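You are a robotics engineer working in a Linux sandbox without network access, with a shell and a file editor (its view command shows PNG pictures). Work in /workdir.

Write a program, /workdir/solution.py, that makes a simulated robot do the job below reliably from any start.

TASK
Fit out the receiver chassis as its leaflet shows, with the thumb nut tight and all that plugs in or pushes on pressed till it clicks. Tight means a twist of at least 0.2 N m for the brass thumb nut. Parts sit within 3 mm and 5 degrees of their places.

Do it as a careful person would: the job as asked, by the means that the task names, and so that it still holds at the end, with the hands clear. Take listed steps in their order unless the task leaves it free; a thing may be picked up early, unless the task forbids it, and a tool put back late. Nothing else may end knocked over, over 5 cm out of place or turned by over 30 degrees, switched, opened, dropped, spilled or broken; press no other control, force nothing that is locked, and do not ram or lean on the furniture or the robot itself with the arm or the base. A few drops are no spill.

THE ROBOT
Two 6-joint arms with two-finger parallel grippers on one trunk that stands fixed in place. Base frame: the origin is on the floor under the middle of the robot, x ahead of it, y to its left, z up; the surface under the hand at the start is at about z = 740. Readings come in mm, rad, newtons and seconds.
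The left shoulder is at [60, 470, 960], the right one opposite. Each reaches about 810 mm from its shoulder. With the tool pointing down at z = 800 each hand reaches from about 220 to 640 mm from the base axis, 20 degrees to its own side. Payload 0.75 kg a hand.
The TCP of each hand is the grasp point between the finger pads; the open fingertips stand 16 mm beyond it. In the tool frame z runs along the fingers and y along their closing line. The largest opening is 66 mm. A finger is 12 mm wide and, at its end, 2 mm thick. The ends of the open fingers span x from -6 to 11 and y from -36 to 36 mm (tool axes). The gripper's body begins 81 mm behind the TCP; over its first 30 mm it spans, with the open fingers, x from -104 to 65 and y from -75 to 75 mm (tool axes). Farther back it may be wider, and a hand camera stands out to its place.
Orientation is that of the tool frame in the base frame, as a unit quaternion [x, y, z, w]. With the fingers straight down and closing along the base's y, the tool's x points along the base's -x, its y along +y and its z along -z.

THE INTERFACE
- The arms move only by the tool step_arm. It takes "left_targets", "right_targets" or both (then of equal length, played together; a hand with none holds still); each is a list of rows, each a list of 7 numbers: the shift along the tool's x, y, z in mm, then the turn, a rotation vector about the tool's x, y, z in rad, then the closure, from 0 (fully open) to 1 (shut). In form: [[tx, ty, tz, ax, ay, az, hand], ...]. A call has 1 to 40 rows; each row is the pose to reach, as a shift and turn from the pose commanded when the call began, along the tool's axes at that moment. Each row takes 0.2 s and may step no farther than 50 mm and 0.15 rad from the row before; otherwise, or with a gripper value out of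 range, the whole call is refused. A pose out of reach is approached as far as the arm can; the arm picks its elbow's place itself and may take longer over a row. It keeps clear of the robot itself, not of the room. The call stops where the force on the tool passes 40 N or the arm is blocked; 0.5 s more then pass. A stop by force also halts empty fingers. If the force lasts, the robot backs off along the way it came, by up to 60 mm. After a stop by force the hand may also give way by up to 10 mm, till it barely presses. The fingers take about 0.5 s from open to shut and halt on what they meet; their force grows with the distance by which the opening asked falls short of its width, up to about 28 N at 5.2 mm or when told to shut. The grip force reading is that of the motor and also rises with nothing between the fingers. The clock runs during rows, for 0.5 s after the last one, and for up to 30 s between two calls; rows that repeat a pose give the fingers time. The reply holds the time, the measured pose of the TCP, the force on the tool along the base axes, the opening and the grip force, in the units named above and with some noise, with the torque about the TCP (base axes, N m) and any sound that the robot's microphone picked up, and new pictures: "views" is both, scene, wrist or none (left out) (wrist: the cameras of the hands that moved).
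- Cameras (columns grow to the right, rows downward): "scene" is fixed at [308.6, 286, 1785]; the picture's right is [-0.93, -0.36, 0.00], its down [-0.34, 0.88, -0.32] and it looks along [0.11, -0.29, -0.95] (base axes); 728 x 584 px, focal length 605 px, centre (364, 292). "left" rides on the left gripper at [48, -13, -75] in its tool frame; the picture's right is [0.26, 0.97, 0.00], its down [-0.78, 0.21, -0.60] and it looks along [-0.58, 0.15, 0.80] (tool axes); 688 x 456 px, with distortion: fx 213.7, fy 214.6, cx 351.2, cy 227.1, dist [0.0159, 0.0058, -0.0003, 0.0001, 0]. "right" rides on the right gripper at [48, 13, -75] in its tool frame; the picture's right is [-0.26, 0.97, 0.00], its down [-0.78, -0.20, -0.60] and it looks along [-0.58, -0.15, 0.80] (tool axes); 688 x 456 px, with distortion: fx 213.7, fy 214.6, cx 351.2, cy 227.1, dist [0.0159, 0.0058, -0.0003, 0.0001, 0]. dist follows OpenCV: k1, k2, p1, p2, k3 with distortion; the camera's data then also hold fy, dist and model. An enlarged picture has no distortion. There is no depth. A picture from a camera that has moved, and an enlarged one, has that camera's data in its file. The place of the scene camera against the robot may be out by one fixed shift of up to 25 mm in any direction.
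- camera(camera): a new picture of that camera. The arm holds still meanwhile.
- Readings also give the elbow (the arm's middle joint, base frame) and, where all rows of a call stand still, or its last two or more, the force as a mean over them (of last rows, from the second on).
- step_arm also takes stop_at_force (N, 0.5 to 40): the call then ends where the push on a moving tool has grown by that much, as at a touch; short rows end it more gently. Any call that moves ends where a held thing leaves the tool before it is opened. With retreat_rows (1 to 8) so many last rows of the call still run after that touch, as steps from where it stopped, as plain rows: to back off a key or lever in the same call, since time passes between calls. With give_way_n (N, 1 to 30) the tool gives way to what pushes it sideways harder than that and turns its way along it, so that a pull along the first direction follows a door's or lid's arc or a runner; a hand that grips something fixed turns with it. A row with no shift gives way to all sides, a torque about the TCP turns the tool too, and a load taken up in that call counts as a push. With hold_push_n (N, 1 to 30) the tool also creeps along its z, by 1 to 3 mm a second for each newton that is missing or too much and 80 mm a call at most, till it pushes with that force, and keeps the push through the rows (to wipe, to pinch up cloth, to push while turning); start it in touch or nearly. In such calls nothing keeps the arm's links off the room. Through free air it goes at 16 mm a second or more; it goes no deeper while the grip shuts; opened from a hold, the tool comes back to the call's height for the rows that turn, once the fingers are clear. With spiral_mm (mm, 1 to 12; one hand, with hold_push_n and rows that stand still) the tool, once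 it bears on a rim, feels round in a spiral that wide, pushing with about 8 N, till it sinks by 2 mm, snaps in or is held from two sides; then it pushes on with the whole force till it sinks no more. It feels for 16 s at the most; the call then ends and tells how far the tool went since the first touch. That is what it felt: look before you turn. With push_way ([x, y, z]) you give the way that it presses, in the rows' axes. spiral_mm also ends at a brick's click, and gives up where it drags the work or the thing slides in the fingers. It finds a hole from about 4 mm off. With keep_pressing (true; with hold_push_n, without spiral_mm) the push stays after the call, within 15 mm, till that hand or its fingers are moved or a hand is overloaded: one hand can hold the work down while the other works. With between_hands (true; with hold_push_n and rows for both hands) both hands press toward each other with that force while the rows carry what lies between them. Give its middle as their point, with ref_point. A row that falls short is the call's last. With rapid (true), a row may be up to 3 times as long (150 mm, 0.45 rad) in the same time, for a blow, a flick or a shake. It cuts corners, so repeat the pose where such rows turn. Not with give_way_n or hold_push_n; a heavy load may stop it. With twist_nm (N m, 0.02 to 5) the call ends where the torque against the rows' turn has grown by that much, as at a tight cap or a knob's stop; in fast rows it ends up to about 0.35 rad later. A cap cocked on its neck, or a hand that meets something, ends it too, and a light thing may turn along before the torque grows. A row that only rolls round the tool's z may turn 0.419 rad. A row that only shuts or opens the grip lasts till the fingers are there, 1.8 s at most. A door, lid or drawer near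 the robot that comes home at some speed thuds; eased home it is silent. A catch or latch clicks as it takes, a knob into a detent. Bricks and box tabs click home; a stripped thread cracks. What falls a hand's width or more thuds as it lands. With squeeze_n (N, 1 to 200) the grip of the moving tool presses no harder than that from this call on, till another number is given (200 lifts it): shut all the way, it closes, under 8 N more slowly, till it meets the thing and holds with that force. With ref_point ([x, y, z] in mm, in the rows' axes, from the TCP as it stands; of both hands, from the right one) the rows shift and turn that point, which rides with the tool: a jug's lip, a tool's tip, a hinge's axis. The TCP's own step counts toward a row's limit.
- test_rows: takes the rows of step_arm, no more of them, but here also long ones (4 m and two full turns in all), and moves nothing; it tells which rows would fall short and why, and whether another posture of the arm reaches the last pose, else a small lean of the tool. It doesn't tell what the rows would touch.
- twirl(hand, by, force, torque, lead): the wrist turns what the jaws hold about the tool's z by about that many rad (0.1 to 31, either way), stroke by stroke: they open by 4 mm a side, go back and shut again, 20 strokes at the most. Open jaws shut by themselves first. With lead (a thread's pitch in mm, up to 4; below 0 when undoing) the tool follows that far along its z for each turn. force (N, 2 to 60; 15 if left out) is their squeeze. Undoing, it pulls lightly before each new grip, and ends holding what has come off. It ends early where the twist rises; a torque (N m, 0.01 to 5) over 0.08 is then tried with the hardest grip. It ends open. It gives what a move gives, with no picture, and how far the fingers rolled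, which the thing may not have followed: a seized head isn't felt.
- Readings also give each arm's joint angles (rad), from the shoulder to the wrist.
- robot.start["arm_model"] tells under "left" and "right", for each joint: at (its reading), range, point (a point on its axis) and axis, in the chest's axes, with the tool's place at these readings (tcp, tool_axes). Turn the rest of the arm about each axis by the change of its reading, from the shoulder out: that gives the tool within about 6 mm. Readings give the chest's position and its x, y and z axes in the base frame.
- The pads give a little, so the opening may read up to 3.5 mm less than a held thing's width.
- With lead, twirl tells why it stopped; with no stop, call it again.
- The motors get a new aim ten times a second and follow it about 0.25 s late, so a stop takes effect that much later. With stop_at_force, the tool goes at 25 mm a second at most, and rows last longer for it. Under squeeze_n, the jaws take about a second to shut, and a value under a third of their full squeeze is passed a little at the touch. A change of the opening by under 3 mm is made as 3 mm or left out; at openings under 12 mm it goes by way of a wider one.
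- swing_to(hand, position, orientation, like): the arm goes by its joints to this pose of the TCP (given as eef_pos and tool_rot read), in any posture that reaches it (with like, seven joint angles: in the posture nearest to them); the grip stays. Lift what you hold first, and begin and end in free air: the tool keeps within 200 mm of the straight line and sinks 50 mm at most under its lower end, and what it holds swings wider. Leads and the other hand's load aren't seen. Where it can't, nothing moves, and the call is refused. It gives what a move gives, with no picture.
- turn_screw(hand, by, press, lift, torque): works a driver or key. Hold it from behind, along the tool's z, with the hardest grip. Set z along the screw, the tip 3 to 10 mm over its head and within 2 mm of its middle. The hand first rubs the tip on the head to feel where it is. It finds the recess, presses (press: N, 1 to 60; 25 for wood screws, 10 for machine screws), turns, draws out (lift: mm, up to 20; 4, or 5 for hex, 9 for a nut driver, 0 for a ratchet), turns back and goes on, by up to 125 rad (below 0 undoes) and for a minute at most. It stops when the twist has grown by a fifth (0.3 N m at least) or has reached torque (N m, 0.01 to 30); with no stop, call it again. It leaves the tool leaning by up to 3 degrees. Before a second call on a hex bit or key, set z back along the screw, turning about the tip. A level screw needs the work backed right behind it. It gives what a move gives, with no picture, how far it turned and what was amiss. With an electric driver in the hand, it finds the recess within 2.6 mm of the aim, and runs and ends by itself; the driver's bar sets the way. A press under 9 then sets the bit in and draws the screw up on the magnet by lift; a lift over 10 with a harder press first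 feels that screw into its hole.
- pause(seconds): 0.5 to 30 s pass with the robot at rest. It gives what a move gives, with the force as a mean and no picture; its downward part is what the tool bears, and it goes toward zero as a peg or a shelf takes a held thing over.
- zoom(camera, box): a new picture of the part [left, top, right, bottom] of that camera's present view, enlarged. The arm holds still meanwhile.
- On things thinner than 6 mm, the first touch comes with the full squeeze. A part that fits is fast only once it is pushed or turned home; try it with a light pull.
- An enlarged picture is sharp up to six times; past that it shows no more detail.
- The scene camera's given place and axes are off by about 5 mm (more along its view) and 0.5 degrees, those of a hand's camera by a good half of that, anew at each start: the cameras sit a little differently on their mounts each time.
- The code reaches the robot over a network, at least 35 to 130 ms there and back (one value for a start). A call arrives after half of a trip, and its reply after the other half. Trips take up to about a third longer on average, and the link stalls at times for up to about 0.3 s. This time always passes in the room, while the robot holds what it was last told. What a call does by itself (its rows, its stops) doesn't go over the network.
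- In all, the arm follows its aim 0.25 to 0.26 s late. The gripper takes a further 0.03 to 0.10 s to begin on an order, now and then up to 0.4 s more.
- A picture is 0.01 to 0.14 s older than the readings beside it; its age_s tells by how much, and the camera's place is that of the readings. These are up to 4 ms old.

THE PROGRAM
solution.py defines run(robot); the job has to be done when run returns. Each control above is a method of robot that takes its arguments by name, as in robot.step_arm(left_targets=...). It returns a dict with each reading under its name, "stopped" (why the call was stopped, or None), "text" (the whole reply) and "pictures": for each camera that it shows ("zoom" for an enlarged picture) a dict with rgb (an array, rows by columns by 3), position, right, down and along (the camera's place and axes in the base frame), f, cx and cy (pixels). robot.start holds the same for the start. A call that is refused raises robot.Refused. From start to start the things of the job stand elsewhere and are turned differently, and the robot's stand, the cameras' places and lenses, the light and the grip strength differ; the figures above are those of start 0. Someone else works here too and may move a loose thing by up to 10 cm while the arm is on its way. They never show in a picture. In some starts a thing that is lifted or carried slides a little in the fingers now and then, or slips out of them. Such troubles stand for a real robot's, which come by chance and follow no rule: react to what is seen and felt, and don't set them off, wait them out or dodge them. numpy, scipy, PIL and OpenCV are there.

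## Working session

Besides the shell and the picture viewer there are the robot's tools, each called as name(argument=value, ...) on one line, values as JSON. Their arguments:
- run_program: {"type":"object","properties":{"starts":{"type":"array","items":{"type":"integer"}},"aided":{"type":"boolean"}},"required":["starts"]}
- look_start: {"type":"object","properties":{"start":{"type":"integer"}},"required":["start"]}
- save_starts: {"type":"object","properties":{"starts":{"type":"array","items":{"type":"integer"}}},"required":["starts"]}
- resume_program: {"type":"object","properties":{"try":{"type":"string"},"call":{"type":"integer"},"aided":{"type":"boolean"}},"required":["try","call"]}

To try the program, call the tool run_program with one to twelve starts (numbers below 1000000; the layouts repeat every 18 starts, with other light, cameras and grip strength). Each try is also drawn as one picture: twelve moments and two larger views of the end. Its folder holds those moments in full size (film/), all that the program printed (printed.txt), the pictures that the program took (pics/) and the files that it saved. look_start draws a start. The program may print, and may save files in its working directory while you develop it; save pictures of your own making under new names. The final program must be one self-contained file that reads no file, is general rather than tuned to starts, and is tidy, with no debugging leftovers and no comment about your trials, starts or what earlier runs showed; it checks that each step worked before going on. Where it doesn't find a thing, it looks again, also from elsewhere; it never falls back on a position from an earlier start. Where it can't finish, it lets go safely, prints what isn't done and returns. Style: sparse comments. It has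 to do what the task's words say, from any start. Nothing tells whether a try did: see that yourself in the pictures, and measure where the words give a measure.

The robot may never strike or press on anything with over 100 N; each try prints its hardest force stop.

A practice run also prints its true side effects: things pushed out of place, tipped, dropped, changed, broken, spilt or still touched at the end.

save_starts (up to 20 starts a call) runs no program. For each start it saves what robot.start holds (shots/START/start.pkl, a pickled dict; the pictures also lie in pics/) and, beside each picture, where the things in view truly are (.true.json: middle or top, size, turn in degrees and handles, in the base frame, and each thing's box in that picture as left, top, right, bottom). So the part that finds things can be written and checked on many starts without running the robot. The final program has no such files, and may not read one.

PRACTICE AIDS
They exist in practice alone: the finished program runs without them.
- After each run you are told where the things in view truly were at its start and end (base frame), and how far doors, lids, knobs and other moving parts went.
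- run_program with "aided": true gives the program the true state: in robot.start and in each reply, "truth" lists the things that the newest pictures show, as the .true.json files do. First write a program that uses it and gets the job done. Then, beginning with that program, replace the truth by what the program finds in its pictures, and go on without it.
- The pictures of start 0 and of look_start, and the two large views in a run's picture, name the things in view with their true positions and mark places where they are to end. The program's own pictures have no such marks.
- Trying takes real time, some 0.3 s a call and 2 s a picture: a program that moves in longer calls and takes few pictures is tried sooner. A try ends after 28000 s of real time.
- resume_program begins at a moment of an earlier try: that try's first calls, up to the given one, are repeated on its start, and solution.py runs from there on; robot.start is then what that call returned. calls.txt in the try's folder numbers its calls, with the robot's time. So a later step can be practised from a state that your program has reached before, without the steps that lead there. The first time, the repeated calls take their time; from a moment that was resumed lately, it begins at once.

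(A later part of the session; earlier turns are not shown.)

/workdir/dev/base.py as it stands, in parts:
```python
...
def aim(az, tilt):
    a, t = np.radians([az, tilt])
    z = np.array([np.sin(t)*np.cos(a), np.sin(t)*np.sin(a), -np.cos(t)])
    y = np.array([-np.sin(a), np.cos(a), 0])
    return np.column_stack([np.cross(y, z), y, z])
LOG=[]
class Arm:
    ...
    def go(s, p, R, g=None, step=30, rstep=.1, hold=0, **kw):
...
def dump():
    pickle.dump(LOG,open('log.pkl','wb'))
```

run_program(starts=[0])

```text
start 0: the program ran to its end; ended at 46 s after 46 calls; force stops 0; side effects: none; picture: runs/004_start0/film.png
truly, at the start (base frame, mm): ring transformer middle [380.0, 247.0, 754.0], turned -77.0 degrees; clamping plate middle [361.0, 328.0, 746.0], turned -119.0 degrees; brass thumb nut middle [405.0, 131.0, 747.0], turned -73.0 degrees; small black knob middle [395.0, -87.0, 749.0], turned -129.0 degrees; small black knob middle [368.0, -219.0, 749.0], turned -116.0 degrees; brown tuning knob middle [398.0, -280.0, 749.0], turned -107.0 degrees; cream voltage plug middle [450.0, 277.0, 758.0], turned -56.0 degrees; red coil middle [518.0, -191.0, 769.0], turned -52.0 degrees; yellow coil middle [577.0, -276.0, 769.0], turned -33.0 degrees; green coil middle [496.0, -270.0, 769.0], turned 38.0 degrees; copper coil can middle [577.0, -201.0, 775.0], turned 66.0 degrees; copper coil can middle [587.0, 350.0, 775.0], turned 85.0 degrees; big blue capacitor middle [577.0, 241.0, 778.0], turned 127.0 degrees; short clear tube middle [642.0, 248.0, 778.0], turned 168.0 degrees; short clear tube middle [644.0, -218.0, 778.0], turned -155.0 degrees; silver screening can middle [704.0, -206.0, 781.0], turned -94.0 degrees
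truly, at the end (base frame, mm): ring transformer middle [380.0, 247.0, 754.0], turned -77.0 degrees; clamping plate middle [361.0, 328.0, 746.0], turned -119.0 degrees; small black knob middle [395.0, -87.0, 749.0], turned -129.0 degrees; small black knob middle [368.0, -219.0, 749.0], turned -116.0 degrees; brown tuning knob middle [398.0, -280.0, 749.0], turned -107.0 degrees; cream voltage plug middle [450.0, 277.0, 758.0], turned -56.0 degrees; red coil middle [518.0, -191.0, 769.0], turned -52.0 degrees; yellow coil middle [577.0, -276.0, 769.0], turned -33.0 degrees; green coil middle [496.0, -270.0, 769.0], turned 38.0 degrees; copper coil can middle [577.0, -201.0, 775.0], turned 66.0 degrees; copper coil can middle [587.0, 350.0, 775.0], turned 85.0 degrees; big blue capacitor middle [577.0, 241.0, 778.0], turned 127.0 degrees; short clear tube middle [642.0, 248.0, 778.0], turned 168.0 degrees; short clear tube middle [644.0, -218.0, 778.0], turned -155.0 degrees; silver screening can middle [704.0, -206.0, 781.0], turned -94.0 degrees; silver screening can middle [728.0, -302.0, 781.0], turned -96.0 degrees

(array([0.9, 1. , 1.7]), array([-0.3,  0.3, -0.1])) [-5.4, 6.8, -1.0] [-0.06, -0.03, -0.02] [0.768, 0.798, 0.0, 0.935, 0.01, 1.234, -0.023] 19.6 22.8
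(array([0.3, 0.9, 1.6]), array([-0.2,  0.4, -0. ])) [-6.5, 6.9, -0.9]
(array([-0.7,  0.8,  1.7]), array([-0.2,  0.4, -0.1])) [-5.1, 4.4, -0.5]
(array([-1.6,  0.7,  1.6]), array([-0.2,  0.4, -0.1])) [-7.0, 6.1, -0.8]
(array([-1.5, -0.7,  1.4]), array([-0.2,  0.4, -0.1])) [-6.3, 5.5, -0.3]
(array([-2.4, -0.7,  1.5]), array([-0.2,  0.4, -0.1])) [-7.3, 6.3, -1.3]
(array([-3. , -1.1,  0.9]), array([-0.1,  0.2, -0. ])) [-6.0, 6.1, -0.3]
(array([-1.2, -0.9,  0.8]), array([-0.1,  0.2, -0. ])) [-2.7, 2.9, 0.9]
(array([ 0.9, -0.9, -0.2]), array([-0.3,  0.2, -0. ])) [2.9, -3.2, 0.4]
(array([ 1.4,  0.5, -4.6]), array([ 0. ,  0.6, -0.1])) [4.7, -5.1, 0.3]
(array([ 2.5,  1.5, -7. ]), array([0.2, 0.7, 0. ])) [5.9, -6.0, 0.1]
(array([  2. ,   1.8, -10. ]), array([0.5, 1. , 0. ])) [6.6, -7.8, -0.3]
(array([  2.4,   2. , -10. ]), array([0.4, 0.9, 0. ])) [7.3, -6.4, -0.5]
(array([  1.9,   1.5, -10. ]), array([0.5, 1. , 0. ])) [6.9, -7.2, -1.0]
(array([ 2.1,  1.4, -9.7]), array([0.5, 1. , 0. ])) [7.6, -6.7, -0.9]
(array([  2. ,   1.5, -10.4]), array([0.4, 0.9, 0. ])) [6.1, -6.5, -0.2]
(array([  1.6,   1.8, -12.3]), array([0.5, 0.8, 0. ])) [4.5, -3.1, -1.4]
(array([  1.6,   1.6, -11. ]), array([0.4, 0.8, 0. ])) [6.1, -6.5, -0.6]
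(array([  0.6,   2.6, -12.9]), array([0.6, 1. , 0. ])) [3.2, -4.1, -1.7]
(array([ -0.1,   3. , -13.7]), array([0.8, 1.1, 0.1])) [3.0, -0.9, -2.1]
(array([ -1. ,   3.9, -15.2]), array([1. , 1.4, 0.1])) [0.1, -1.0, -2.9]
(array([ -1.4,   4.2, -16.3]), array([1. , 1.5, 0.1])) [0.5, -0.1, -3.0]
(array([ -0.5,   3.3, -14.5]), array([0.9, 1.3, 0.1])) [-1.1, 0.9, -1.8]
(array([  0.3,   0.5, -11.6]), array([0.6, 1.1, 0. ])) [5.5, -5.3, -0.7]
(array([ -0.3,  -1. , -10.6]), array([0.4, 0.9, 0. ])) [4.7, -5.9, -1.6]
(array([ -1.4,  -2. , -10.8]), array([0.5, 0.8, 0. ])) [6.0, -6.3, -0.1]
(array([ -2.3,  -2.6, -10.1]), array([ 0.5,  1. , -0.1])) [7.0, -6.4, -0.1]
(array([ -2.3,  -3.1, -10. ]), array([ 0.4,  0.9, -0.1])) [6.2, -7.7, 0.8]
(array([-1.9, -3.5, -9.6]), array([ 0.4,  0.9, -0.2])) [7.1, -7.4, -0.8]
(array([ -1.9,  -2.7, -10.2]), array([ 0.5,  0.7, -0.2])) [7.3, -6.4, -0.3]
(array([-2.4, -3.3, -9.6]), array([ 0.5,  0.7, -0.2])) [5.8, -6.0, -0.7]
left hand would fall short: row 1 (row 1: the arm is stretched; short by 147.0 mm and 0.0 rad; no clear posture reaches the last pose from here)
31.275614976882935
```

```bash
cd /workdir; cat runs/004*/printed.txt; ls runs/004*/pics
```

```text
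/workdir/runs/004_start0 True 2
t: 4.2
left_eef_pos: [247.7, 597.1, 1041.2]
left_tool_rot: [-0.261, 0.965, -0.015, -0.006]
left_ft_force: [-1.8, -2.0, -1.9]
left_moment: [0.0, 0.03, 0.04]
left_opening: 66.1
left_grasp_force: 0.1
left_joint angles: [-0.618, -0.422, 0.0, 2.051, 0.024, 1.536, -0.093]
left_elbow: [4.0, 430.2, 1258.1]
right_eef_pos: [319.9, -150.0, 1015.0]
right_tool_rot: [-0.002, 1.0, -0.01, -0.008]
right_ft_force: [-0.2, 0.0, -0.6]
right_moment: [0.04, -0.03, -0.02]
right_opening: 66.1
right_grasp_force: 0.1
right_joint angles: [0.888, 0.202, 0.0, 1.459, 0.0, 1.504, 0.883]
right_elbow: [135.1, -378.0, 1242.0]
left joints allow a turn about the tool's z of: [2.967, -3.142]
chest position: [-0.2, 0.1, 960.1]
chest axes: [[1.0, 0.0, 0.0], [0.0, 1.0, 0.0], [0.0, 0.0, 1.0]]
(array([-2.3, -2.9, -8.8]), array([-1.8,  0.2,  0.3])) (array([-2.7,  4.7, -8.3]), array([1.8, 0.4, 0.2])) 3.9660067558288574
6.97015118598938
(array([-2.1,  1.6,  2.3]), array([-0.1,  0.3,  0.7])) [-4.8, 3.9, -0.8] [-0.03, -0.05, 0.03] [0.686, 0.536, 0.0, 1.154, 0.005, 1.454, -0.002] 9.8 12.3
(array([ 2.1, -0.2,  6.9]), array([-0.4,  0.2,  0.3])) [1.1, -0.1, 0.2] [0.06, 0.04, -0.08] [0.695, 0.6, 0.0, 1.239, 0.01, 0.951, -0.003] 11.2 13.7
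(array([-4.8, -1.2,  0.2]), array([ 0.3,  0.9, -0.1])) [-6.4, 4.6, -0.6] [0.13, 0.07, 0.02] [0.689, 0.775, 0.0, 0.991, 0.014, 0.869, -0.016] 12.5 14.9
(array([-2.7,  4.3, -1. ]), array([0.2, 0.7, 0. ])) [-5.3, 4.8, 0.9] [0.03, 0.03, 0.0] [0.689, 0.887, 0.0, 0.96, 0.019, 0.524, -0.019] 14.1 16.1
(array([ -1.1,   4.5, -19. ]), array([1.1, 1.5, 0.2])) [1.7, -1.3, -2.6] [0.01, 0.03, -0.05] [0.784, 0.822, 0.0, 0.993, -0.433, 0.888, 0.808] 15.8 18.0
(array([-2.3, -2. ,  0. ]), array([ 0.1,  0.4, -0.1])) [-6.4, 4.5, -1.0] [0.01, -0.04, 0.07] [0.585, 0.805, 0.0, 0.97, 0.449, 0.911, -0.833] 18.0 20.8
(array([0.9, 1. , 1.7]), array([-0.3,  0.3, -0.1])) [-5.4, 6.8, -1.0] [-0.06, -0.03, -0.02] [0.768, 0.798, 0.0, 0.935, 0.01, 1.234, -0.023] 19.6 22.8
(array([0.3, 0.9, 1.6]), array([-0.2,  0.4, -0. ])) [-6.5, 6.9, -0.9]
(array([-0.7,  0.8,  1.7]), array([-0.2,  0.4, -0.1])) [-5.1, 4.4, -0.5]
(array([-1.6,  0.7,  1.6]), array([-0.2,  0.4, -0.1])) [-7.0, 6.1, -0.8]
(array([-1.5, -0.7,  1.4]), array([-0.2,  0.4, -0.1])) [-6.3, 5.5, -0.3]
(array([-2.4, -0.7,  1.5]), array([-0.2,  0.4, -0.1])) [-7.3, 6.3, -1.3]
(array([-3. , -1.1,  0.9]), array([-0.1,  0.2, -0. ])) [-6.0, 6.1, -0.3]
(array([-1.2, -0.9,  0.8]), array([-0.1,  0.2, -0. ])) [-2.7, 2.9, 0.9]
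(array([ 0.9, -0.9, -0.2]), array([-0.3,  0.2, -0. ])) [2.9, -3.2, 0.4]
(array([ 1.4,  0.5, -4.6]), array([ 0. ,  0.6, -0.1])) [4.7, -5.1, 0.3]
(array([ 2.5,  1.5, -7. ]), array([0.2, 0.7, 0. ])) [5.9, -6.0, 0.1]
(array([  2. ,   1.8, -10. ]), array([0.5, 1. , 0. ])) [6.6, -7.8, -0.3]
(array([  2.4,   2. , -10. ]), array([0.4, 0.9, 0. ])) [7.3, -6.4, -0.5]
(array([  1.9,   1.5, -10. ]), array([0.5, 1. , 0. ])) [6.9, -7.2, -1.0]
(array([ 2.1,  1.4, -9.7]), array([0.5, 1. , 0. ])) [7.6, -6.7, -0.9]
(array([  2. ,   1.5, -10.4]), array([0.4, 0.9, 0. ])) [6.1, -6.5, -0.2]
(array([  1.6,   1.8, -12.3]), array([0.5, 0.8, 0. ])) [4.5, -3.1, -1.4]
(array([  1.6,   1.6, -11. ]), array([0.4, 0.8, 0. ])) [6.1, -6.5, -0.6]
(array([  0.6,   2.6, -12.9]), array([0.6, 1. , 0. ])) [3.2, -4.1, -1.7]
(array([ -0.1,   3. , -13.7]), array([0.8, 1.1, 0.1])) [3.0, -0.9, -2.1]
(array([ -1. ,   3.9, -15.2]), array([1. , 1.4, 0.1])) [0.1, -1.0, -2.9]
(array([ -1.4,   4.2, -16.3]), array([1. , 1.5, 0.1])) [0.5, -0.1, -3.0]
(array([ -0.5,   3.3, -14.5]), array([0.9, 1.3, 0.1])) [-1.1, 0.9, -1.8]
(array([  0.3,   0.5, -11.6]), array([0.6, 1.1, 0. ])) [5.5, -5.3, -0.7]
(array([ -0.3,  -1. , -10.6]), array([0.4, 0.9, 0. ])) [4.7, -5.9, -1.6]
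(array([ -1.4,  -2. , -10.8]), array([0.5, 0.8, 0. ])) [6.0, -6.3, -0.1]
(array([ -2.3,  -2.6, -10.1]), array([ 0.5,  1. , -0.1])) [7.0, -6.4, -0.1]
(array([ -2.3,  -3.1, -10. ]), array([ 0.4,  0.9, -0.1])) [6.2, -7.7, 0.8]
(array([-1.9, -3.5, -9.6]), array([ 0.4,  0.9, -0.2])) [7.1, -7.4, -0.8]
(array([ -1.9,  -2.7, -10.2]), array([ 0.5,  0.7, -0.2])) [7.3, -6.4, -0.3]
(array([-2.4, -3.3, -9.6]), array([ 0.5,  0.7, -0.2])) [5.8, -6.0, -0.7]
left hand would fall short: row 1 (row 1: the arm is stretched; short by 147.0 mm and 0.0 rad; no clear posture reaches the last pose from here)
31.275614976882935
000_left.json
000_left.png
000_right.json
000_right.png
000_scene.json
000_scene.png
002_scene.json
002_scene.png
003_zoom.json
003_zoom.png
004_zoom.json
004_zoom.png
005_zoom.json
005_zoom.png
006_zoom.json
006_zoom.png
007_zoom.json
007_zoom.png
008_zoom.json
008_zoom.png
009_left.json
009_left.png
009_scene.json
009_scene.png
010_left.json
010_left.png
010_scene.json
010_scene.png
011_left.json
011_left.png
011_scene.json
011_scene.png
012_left.json
012_left.png
012_scene.json
012_scene.png
013_left.json
013_left.png
013_scene.json
013_scene.png
014_left.json
014_left.png
014_scene.json
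014_scene.png
015_left.json
015_left.png
015_scene.json
015_scene.png
```

```bash
cd /workdir; cat > dev/mont.py <<'E'
import sys
from PIL import Image, ImageDraw
def mont(files,out,cols=3,scale=1.0,gain=1.0,label=True):
    ims=[Image.open(f).convert('RGB') if isinstance(f,str) else Image.fromarray(f) for f in files]
    w=int(max(i.width for i in ims)*scale);h=int(max(i.height for i in ims)*scale)
    W=Image.new('RGB',(w*cols,h*((len(ims)+cols-1)//cols)))
    for k,i in enumerate(ims):
        i=i.resize((int(i.width*scale),int(i.height*scale)),Image.LANCZOS)
        if gain!=1: i=i.point(lambda v:min(255,int(v*gain)))
        if label: ImageDraw.Draw(i).text((3,3),files[k].split('/')[-1] if isinstance(files[k],str) else str(k),fill=(0,255,255))
        W.paste(i,(w*(k%cols),h*(k//cols)))
    W.save(out)
if __name__=='__main__':
    mont(sys.argv[4:],'/workdir/pics/m.png',int(sys.argv[1]),float(sys.argv[2]),float(sys.argv[3]))
E
python3 dev/mont.py 3 0.8 1.5 runs/004*/pics/{004_zoom,008_zoom,012_scene,009_left,011_left,012_left}.png
```

```text
(no output)
```

View /workdir/pics/m.png

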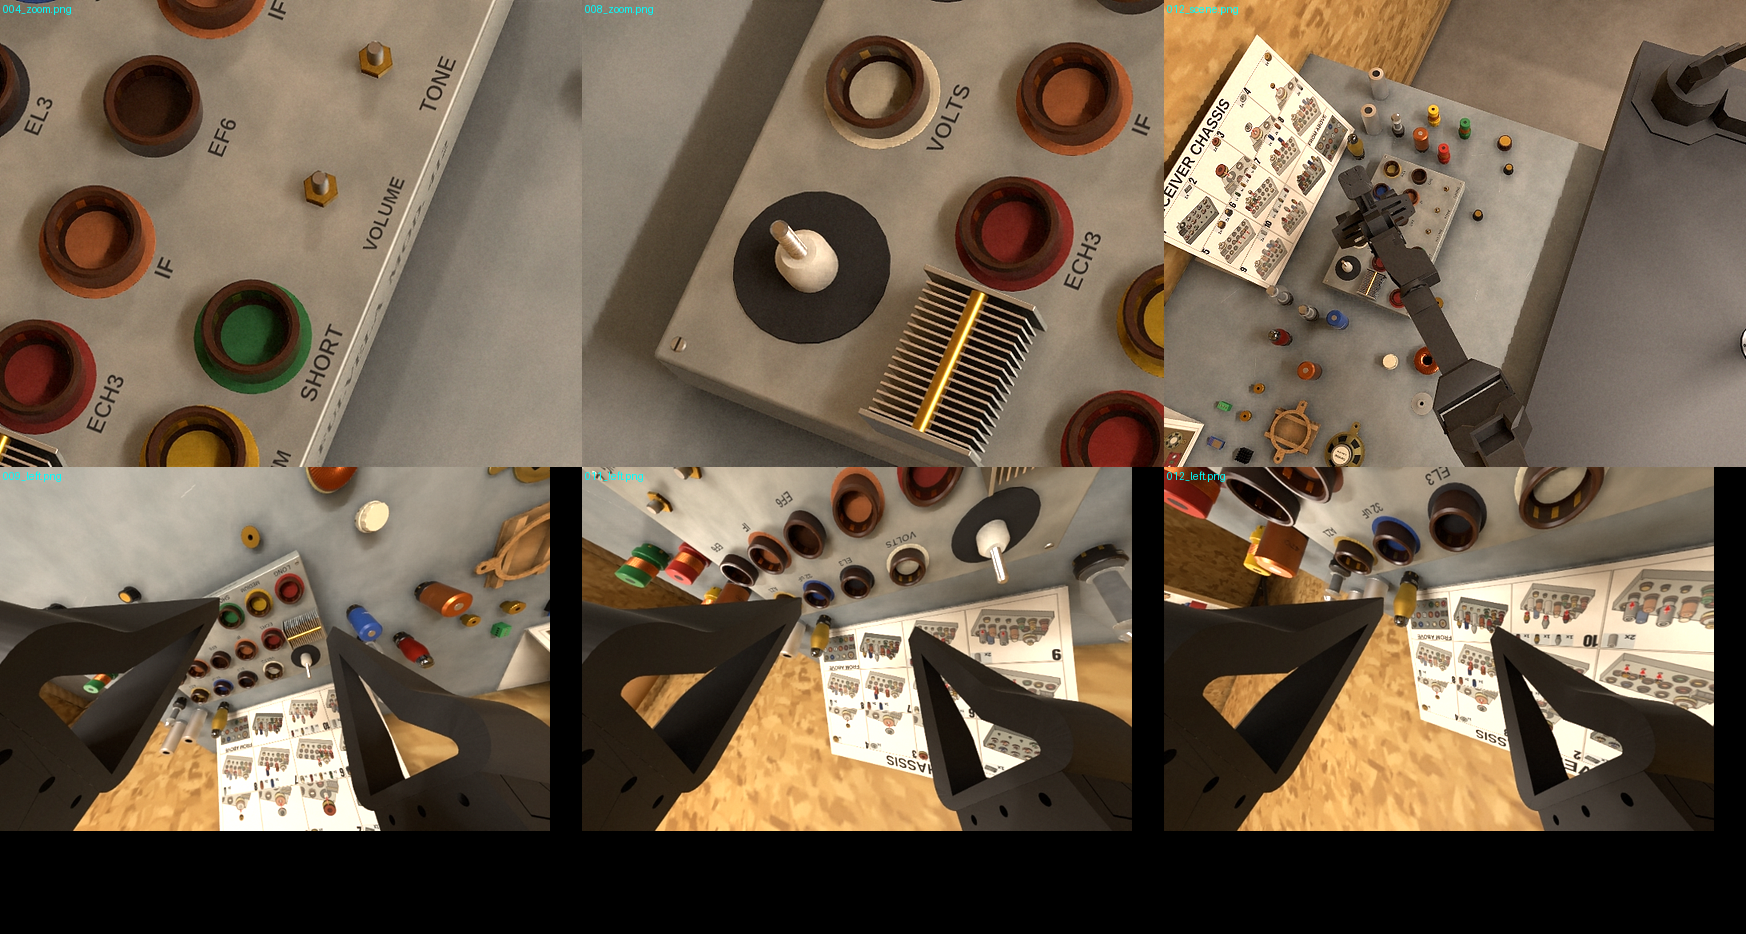

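```bash
cd /workdir; df -h . | tail -1; cat > dev/e2.py <<'E'
def run(robot):
    L,Rt=Arm(robot,'left'),Arm(robot,'right')
    for A,sg in ((L,1),(Rt,-1)):
        A.go([280,sg*480,1080],aim(0,0))
        A.go([130,sg*720,1060],aim(sg*75,0))
    s=robot.camera(camera='scene')['pictures']['scene']
    def px(p):
        d=np.array(p)-s['position']; return s['cx']+s['f']*(d@s['right'])/(d@s['along']), s['cy']+s['f']*(d@s['down'])/(d@s['along'])
    H,W=s['rgb'].shape[:2]
    need=set()
    tw,th=W/6,H/6
    for x in np.linspace(290,780,20):
        for y in np.linspace(-430,400,30):
            for z in (740,840):
                u,v=px([x,y,z])
                if 0<=u<W and 0<=v<H: need.add((int(u/tw),int(v/th)))
    M=np.zeros((H*6,W*6,3),np.uint8)
    for i,j in sorted(need):
        z=robot.zoom(camera='scene',box=[i*tw,j*th,(i+1)*tw,(j+1)*th])['pictures']['zoom']
        LOG.append(dict(zoom={k:v for k,v in z.items() if k!='rgb'},box=[i*tw,j*th,(i+1)*tw,(j+1)*th]))
    print(len(need))
    dump()
E
cat dev/base.py dev/e2.py > solution.py
```

```text
/dev/vda        252G  1.5G   80G   2% /
```

run_program(starts=[0,2,8,13])

```text
start 0: the program ran to its end; ended at 15 s after 26 calls; force stops 0; side effects: none; picture: runs/005_start0/film.png
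truly, at the start (base frame, mm): ring transformer middle [380.0, 247.0, 754.0], turned -77.0 degrees; clamping plate middle [361.0, 328.0, 746.0], turned -119.0 degrees; brass thumb nut middle [405.0, 131.0, 747.0], turned -73.0 degrees; small black knob middle [395.0, -87.0, 749.0], turned -129.0 degrees; small black knob middle [368.0, -219.0, 749.0], turned -116.0 degrees; brown tuning knob middle [398.0, -280.0, 749.0], turned -107.0 degrees; cream voltage plug middle [450.0, 277.0, 758.0], turned -56.0 degrees; red coil middle [518.0, -191.0, 769.0], turned -52.0 degrees; yellow coil middle [577.0, -276.0, 769.0], turned -33.0 degrees; green coil middle [496.0, -270.0, 769.0], turned 38.0 degrees; copper coil can middle [577.0, -201.0, 775.0], turned 66.0 degrees; copper coil can middle [587.0, 350.0, 775.0], turned 85.0 degrees; big blue capacitor middle [577.0, 241.0, 778.0], turned 127.0 degrees; short clear tube middle [642.0, 248.0, 778.0], turned 168.0 degrees; short clear tube middle [644.0, -218.0, 778.0], turned -155.0 degrees; silver screening can middle [704.0, -206.0, 781.0], turned -94.0 degrees
truly, at the end (base frame, mm): ring transformer middle [380.0, 247.0, 754.0], turned -77.0 degrees; clamping plate middle [361.0, 328.0, 746.0], turned -119.0 degrees; brass thumb nut middle [405.0, 131.0, 747.0], turned -73.0 degrees; small black knob middle [395.0, -87.0, 749.0], turned -129.0 degrees; small black knob middle [368.0, -219.0, 749.0], turned -116.0 degrees; brown tuning knob middle [398.0, -280.0, 749.0], turned -107.0 degrees; cream voltage plug middle [450.0, 277.0, 758.0], turned -56.0 degrees; red coil middle [518.0, -191.0, 769.0], turned -52.0 degrees; yellow coil middle [577.0, -276.0, 769.0], turned -33.0 degrees; green coil middle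 [496.0, -270.0, 769.0], turned 38.0 degrees; copper coil can middle [577.0, -201.0, 775.0], turned 66.0 degrees; copper coil can middle [587.0, 350.0, 775.0], turned 85.0 degrees; big blue capacitor middle [577.0, 241.0, 778.0], turned 127.0 degrees; short clear tube middle [642.0, 248.0, 778.0], turned 168.0 degrees; short clear tube middle [644.0, -218.0, 778.0], turned -155.0 degrees; silver screening can middle [704.0, -206.0, 781.0], turned -94.0 degrees
21

start 2: the program ran to its end; ended at 15 s after 26 calls; force stops 0; side effects: none; picture: runs/005_start2/film.png
truly, at the start (base frame, mm): ring transformer middle [379.0, 222.0, 754.0], turned -90.0 degrees; clamping plate middle [390.0, 339.0, 746.0], turned -98.0 degrees; brass thumb nut middle [473.0, 234.0, 747.0], turned -116.0 degrees; small black knob middle [327.0, -84.0, 749.0], turned -126.0 degrees; small black knob middle [431.0, -214.0, 749.0], turned -107.0 degrees; brown tuning knob middle [363.0, -271.0, 749.0], turned -125.0 degrees; cream voltage plug middle [487.0, 315.0, 758.0], turned -108.0 degrees; red coil middle [501.0, -194.0, 769.0], turned -60.0 degrees; yellow coil middle [622.0, -298.0, 769.0], turned -39.0 degrees; green coil middle [531.0, -268.0, 769.0], turned 24.0 degrees; copper coil can middle [581.0, -190.0, 775.0], turned 62.0 degrees; copper coil can middle [584.0, 313.0, 775.0], turned 87.0 degrees; big blue capacitor middle [584.0, 224.0, 778.0], turned 133.0 degrees; short clear tube middle [643.0, 264.0, 778.0], turned 173.0 degrees; short clear tube middle [641.0, -227.0, 778.0], turned 175.0 degrees; silver screening can middle [695.0, -204.0, 781.0], turned -92.0 degrees
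truly, at the end (base frame, mm): ring transformer middle [379.0, 222.0, 754.0], turned -90.0 degrees; clamping plate middle [390.0, 339.0, 746.0], turned -98.0 degrees; brass thumb nut middle [473.0, 234.0, 747.0], turned -116.0 degrees; small black knob middle [327.0, -84.0, 749.0], turned -126.0 degrees; small black knob middle [431.0, -214.0, 749.0], turned -107.0 degrees; brown tuning knob middle [363.0, -271.0, 749.0], turned -125.0 degrees; cream voltage plug middle [487.0, 315.0, 758.0], turned -108.0 degrees; red coil middle [501.0, -194.0, 769.0], turned -60.0 degrees; yellow coil middle [622.0, -298.0, 769.0], turned -39.0 degrees; green coil middle [531.0, -268.0, 769.0], turned 24.0 degrees; copper coil can middle [581.0, -190.0, 775.0], turned 62.0 degrees; copper coil can middle [584.0, 313.0, 775.0], turned 87.0 degrees; big blue capacitor middle [584.0, 224.0, 778.0], turned 133.0 degrees; short clear tube middle [643.0, 264.0, 778.0], turned 173.0 degrees; short clear tube middle [641.0, -227.0, 778.0], turned 175.0 degrees; silver screening can middle [695.0, -204.0, 781.0], turned -92.0 degrees
21

start 8: the program ran to its end; ended at 15 s after 27 calls; force stops 0; side effects: none; picture: runs/005_start8/film.png
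truly, at the start (base frame, mm): ring transformer middle [324.0, 50.0, 754.0], turned -111.0 degrees; clamping plate middle [381.0, 197.0, 746.0], turned -125.0 degrees; brass thumb nut middle [516.0, 118.0, 747.0], turned -107.0 degrees; small black knob middle [361.0, -192.0, 749.0], turned -94.0 degrees; small black knob middle [417.0, -333.0, 749.0], turned -53.0 degrees; brown tuning knob middle [318.0, -330.0, 749.0], turned -122.0 degrees; cream voltage plug middle [502.0, 211.0, 758.0], turned -105.0 degrees; red coil middle [508.0, -288.0, 769.0], turned -49.0 degrees; yellow coil middle [573.0, -379.0, 769.0], turned -23.0 degrees; green coil middle [484.0, -390.0, 769.0], turned -3.0 degrees; copper coil can middle [572.0, -294.0, 775.0], turned 61.0 degrees; copper coil can middle [580.0, 198.0, 775.0], turned 105.0 degrees; big blue capacitor middle [585.0, 137.0, 778.0], turned 135.0 degrees; short clear tube middle [703.0, 93.0, 778.0], turned -174.0 degrees; short clear tube middle [641.0, -364.0, 778.0], turned -133.0 degrees; silver screening can middle [694.0, -269.0, 781.0], turned -78.0 degrees
truly, at the end (base frame, mm): ring transformer middle [324.0, 50.0, 754.0], turned -111.0 degrees; clamping plate middle [381.0, 197.0, 746.0], turned -125.0 degrees; brass thumb nut middle [516.0, 118.0, 747.0], turned -107.0 degrees; small black knob middle [361.0, -192.0, 749.0], turned -94.0 degrees; small black knob middle [417.0, -333.0, 749.0], turned -53.0 degrees; brown tuning knob middle [318.0, -330.0, 749.0], turned -122.0 degrees; cream voltage plug middle [502.0, 211.0, 758.0], turned -105.0 degrees; red coil middle [508.0, -288.0, 769.0], turned -49.0 degrees; yellow coil middle [573.0, -379.0, 769.0], turned -23.0 degrees; green coil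 middle [484.0, -390.0, 769.0], turned -3.0 degrees; copper coil can middle [572.0, -294.0, 775.0], turned 61.0 degrees; copper coil can middle [580.0, 198.0, 775.0], turned 105.0 degrees; big blue capacitor middle [585.0, 137.0, 778.0], turned 135.0 degrees; short clear tube middle [703.0, 93.0, 778.0], turned -174.0 degrees; short clear tube middle [641.0, -364.0, 778.0], turned -133.0 degrees; silver screening can middle [694.0, -269.0, 781.0], turned -78.0 degrees
22

start 13: the program ran to its end; ended at 15 s after 27 calls; force stops 0; side effects: none; picture: runs/005_start13/film.png
truly, at the start (base frame, mm): ring transformer middle [400.0, 225.0, 754.0], turned -91.0 degrees; clamping plate middle [385.0, 331.0, 746.0], turned -105.0 degrees; brass thumb nut middle [527.0, 254.0, 747.0], turned -88.0 degrees; small black knob middle [406.0, -95.0, 749.0], turned -111.0 degrees; small black knob middle [408.0, -143.0, 749.0], turned -99.0 degrees; brown tuning knob middle [362.0, -275.0, 749.0], turned -73.0 degrees; cream voltage plug middle [464.0, 259.0, 758.0], turned -108.0 degrees; red coil middle [516.0, -194.0, 769.0], turned -59.0 degrees; yellow coil middle [578.0, -257.0, 769.0], turned -16.0 degrees; green coil middle [390.0, -201.0, 769.0], turned 48.0 degrees; copper coil can middle [579.0, -180.0, 775.0], turned 59.0 degrees; copper coil can middle [543.0, 352.0, 775.0], turned 87.0 degrees; big blue capacitor middle [579.0, 242.0, 778.0], turned 132.0 degrees; short clear tube middle [660.0, 248.0, 778.0], turned 140.0 degrees; short clear tube middle [636.0, -239.0, 778.0], turned -162.0 degrees; silver screening can middle [697.0, -188.0, 781.0], turned -94.0 degrees
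truly, at the end (base frame, mm): ring transformer middle [400.0, 225.0, 754.0], turned -91.0 degrees; clamping plate middle [385.0, 331.0, 746.0], turned -105.0 degrees; brass thumb nut middle [527.0, 254.0, 747.0], turned -88.0 degrees; small black knob middle [406.0, -95.0, 749.0], turned -111.0 degrees; small black knob middle [408.0, -143.0, 749.0], turned -99.0 degrees; brown tuning knob middle [362.0, -275.0, 749.0], turned -73.0 degrees; cream voltage plug middle [464.0, 259.0, 758.0], turned -108.0 degrees; red coil middle [516.0, -194.0, 769.0], turned -59.0 degrees; yellow coil middle [578.0, -257.0, 769.0], turned -16.0 degrees; green coil middle [390.0, -201.0, 769.0], turned 48.0 degrees; copper coil can middle [579.0, -180.0, 775.0], turned 59.0 degrees; copper coil can middle [543.0, 352.0, 775.0], turned 87.0 degrees; big blue capacitor middle [579.0, 242.0, 778.0], turned 132.0 degrees; short clear tube middle [660.0, 248.0, 778.0], turned 140.0 degrees; short clear tube middle [636.0, -239.0, 778.0], turned -162.0 degrees; silver screening can middle [697.0, -188.0, 781.0], turned -94.0 degrees
22
```

```bash
cd /workdir; ls runs; python3 -c "
import pickle,glob
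L=pickle.load(open(glob.glob('runs/005_start0/log.pkl')[0],'rb'))
for l in L[4:9]: print(l['box'],l['zoom']['f'],l['zoom']['cx'],l['zoom']['cy'])
"; du -sh runs/*
```

```text
002_start0
003_start2
004_start0
005_start0
005_start13
005_start2
005_start8
[0.0, 292.0, 121.33333333333333, 389.3333333333333] 3633.1 2184.6 0.0
[0.0, 389.3333333333333, 121.33333333333333, 486.66666666666663] 3629.6 2182.5 -583.4
[121.33333333333333, 0.0, 242.66666666666666, 97.33333333333333] 3630.1 1455.4 1751.0
[121.33333333333333, 97.33333333333333, 242.66666666666666, 194.66666666666666] 3629.6 1455.3 1167.4
[121.33333333333333, 194.66666666666666, 242.66666666666666, 292.0] 3630.1 1455.4 583.7
12M	runs/002_start0
22M	runs/003_start2
40M	runs/004_start0
18M	runs/005_start0
20M	runs/005_start13
16M	runs/005_start2
19M	runs/005_start8
```

```bash
cd /workdir; cat > dev/tl.py <<'E'
import numpy as np, cv2, json, glob, pickle, os
from PIL import Image
def loadpic(f):
    d=json.load(open(f[:-4]+'.json')); d={k:(np.array(v) if isinstance(v,list) else v) for k,v in d.items()}
    d['rgb']=np.array(Image.open(f).convert('RGB')); return d
def axes(d):
    R=np.array([d['right'],d['down'],d['along']],float).T
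    u,_,v=np.linalg.svd(R); return u@v
def mosaic(run,k=6):
    s=loadpic(sorted(glob.glob(run+'/pics/*_scene.png'))[-1])
    H,W=s['rgb'].shape[:2]
    M=cv2.resize(s['rgb'],(W*k,H*k),interpolation=cv2.INTER_CUBIC)
    f=s['f']*k;cx=s['cx']*k;cy=s['cy']*k
    for fn in sorted(glob.glob(run+'/pics/*_zoom.png')):
        z=loadpic(fn); a=f/z['f']
        # pixel centre convention: index+0.5
        A=np.array([[a,0,cx-a*z['cx']+.5*a-.5],[0,a,cy-a*z['cy']+.5*a-.5]])
        cv2.warpAffine(z['rgb'],A,(W*k,H*k),dst=M,flags=cv2.INTER_NEAREST if abs(a-1)<2e-3 else cv2.INTER_LINEAR,borderMode=cv2.BORDER_TRANSPARENT)
    return dict(rgb=M,f=f,cx=cx,cy=cy,position=s['position'],R=axes(s))
def proj(c,P):
    d=(np.asarray(P,float)-c['position'])@c['R']
    return np.stack([c['cx']+c['f']*d[...,0]/d[...,2]-.5,c['cy']+c['f']*d[...,1]/d[...,2]-.5],-1)
def back(c,uv,z):
    uv=np.asarray(uv,float)
    d=np.stack([(uv[...,0]+.5-c['cx'])/c['f'],(uv[...,1]+.5-c['cy'])/c['f'],np.ones(uv.shape[:-1])],-1)@c['R'].T
    return c['position']+d*((z-c['position'][2])/d[...,2])[...,None]
def facing(c,p,w,h,res):
    p=np.array(p,float); a=p-c['position'];a/=np.linalg.norm(a)
    r=np.cross(a,[0,0,1.]);r/=np.linalg.norm(r);dn=np.cross(a,r)
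    u,v=np.meshgrid((np.arange(int(w/res))-w/res/2)*res,(np.arange(int(h/res))-h/res/2)*res)
    m=proj(c,p+u[...,None]*r+v[...,None]*dn).astype(np.float32)
    return cv2.remap(c['rgb'],m[...,0],m[...,1],cv2.INTER_CUBIC)
def ortho(c,x0,x1,y0,y1,z,res):
    Y,X=np.meshgrid(np.arange(y1,y0,-res),np.arange(x1,x0,-res))
    m=proj(c,np.stack([X,Y,np.full_like(X,z)],-1)).astype(np.float32)
    return cv2.remap(c['rgb'],m[...,0],m[...,1],cv2.INTER_LINEAR)
def truth(n):
    T={}
    for f in glob.glob(f'/workdir/shots/{n}/pics/*.true.json'):
        for t in json.load(open(f))['things']: T[(t['name'],tuple(t['centre']))]=t
    return list(T.values())
def save(im,f='/workdir/pics/m.png',gain=1):
    Image.fromarray(np.clip(im.astype(float)*gain,0,255).astype(np.uint8)).save(f)
E
cat > /tmp/a.py <<'E'
import sys; sys.path.insert(0,'/workdir/dev')
from tl import *
c=mosaic('runs/005_start13'); d=mosaic('runs/005_start8')
def crop(c,x0,y0,x1,y1): return c['rgb'][y0*6:y1*6,x0*6:x1*6]
save(cv2.resize(crop(c,60,140,480,540),None,fx=.7,fy=.7,interpolation=cv2.INTER_AREA),gain=1.3)
save(cv2.resize(crop(d,240,160,690,530),None,fx=.7,fy=.7,interpolation=cv2.INTER_AREA),'/workdir/pics/m2.png',gain=1.3)
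E
python3 /tmp/a.py
```

```text
(no output)
```

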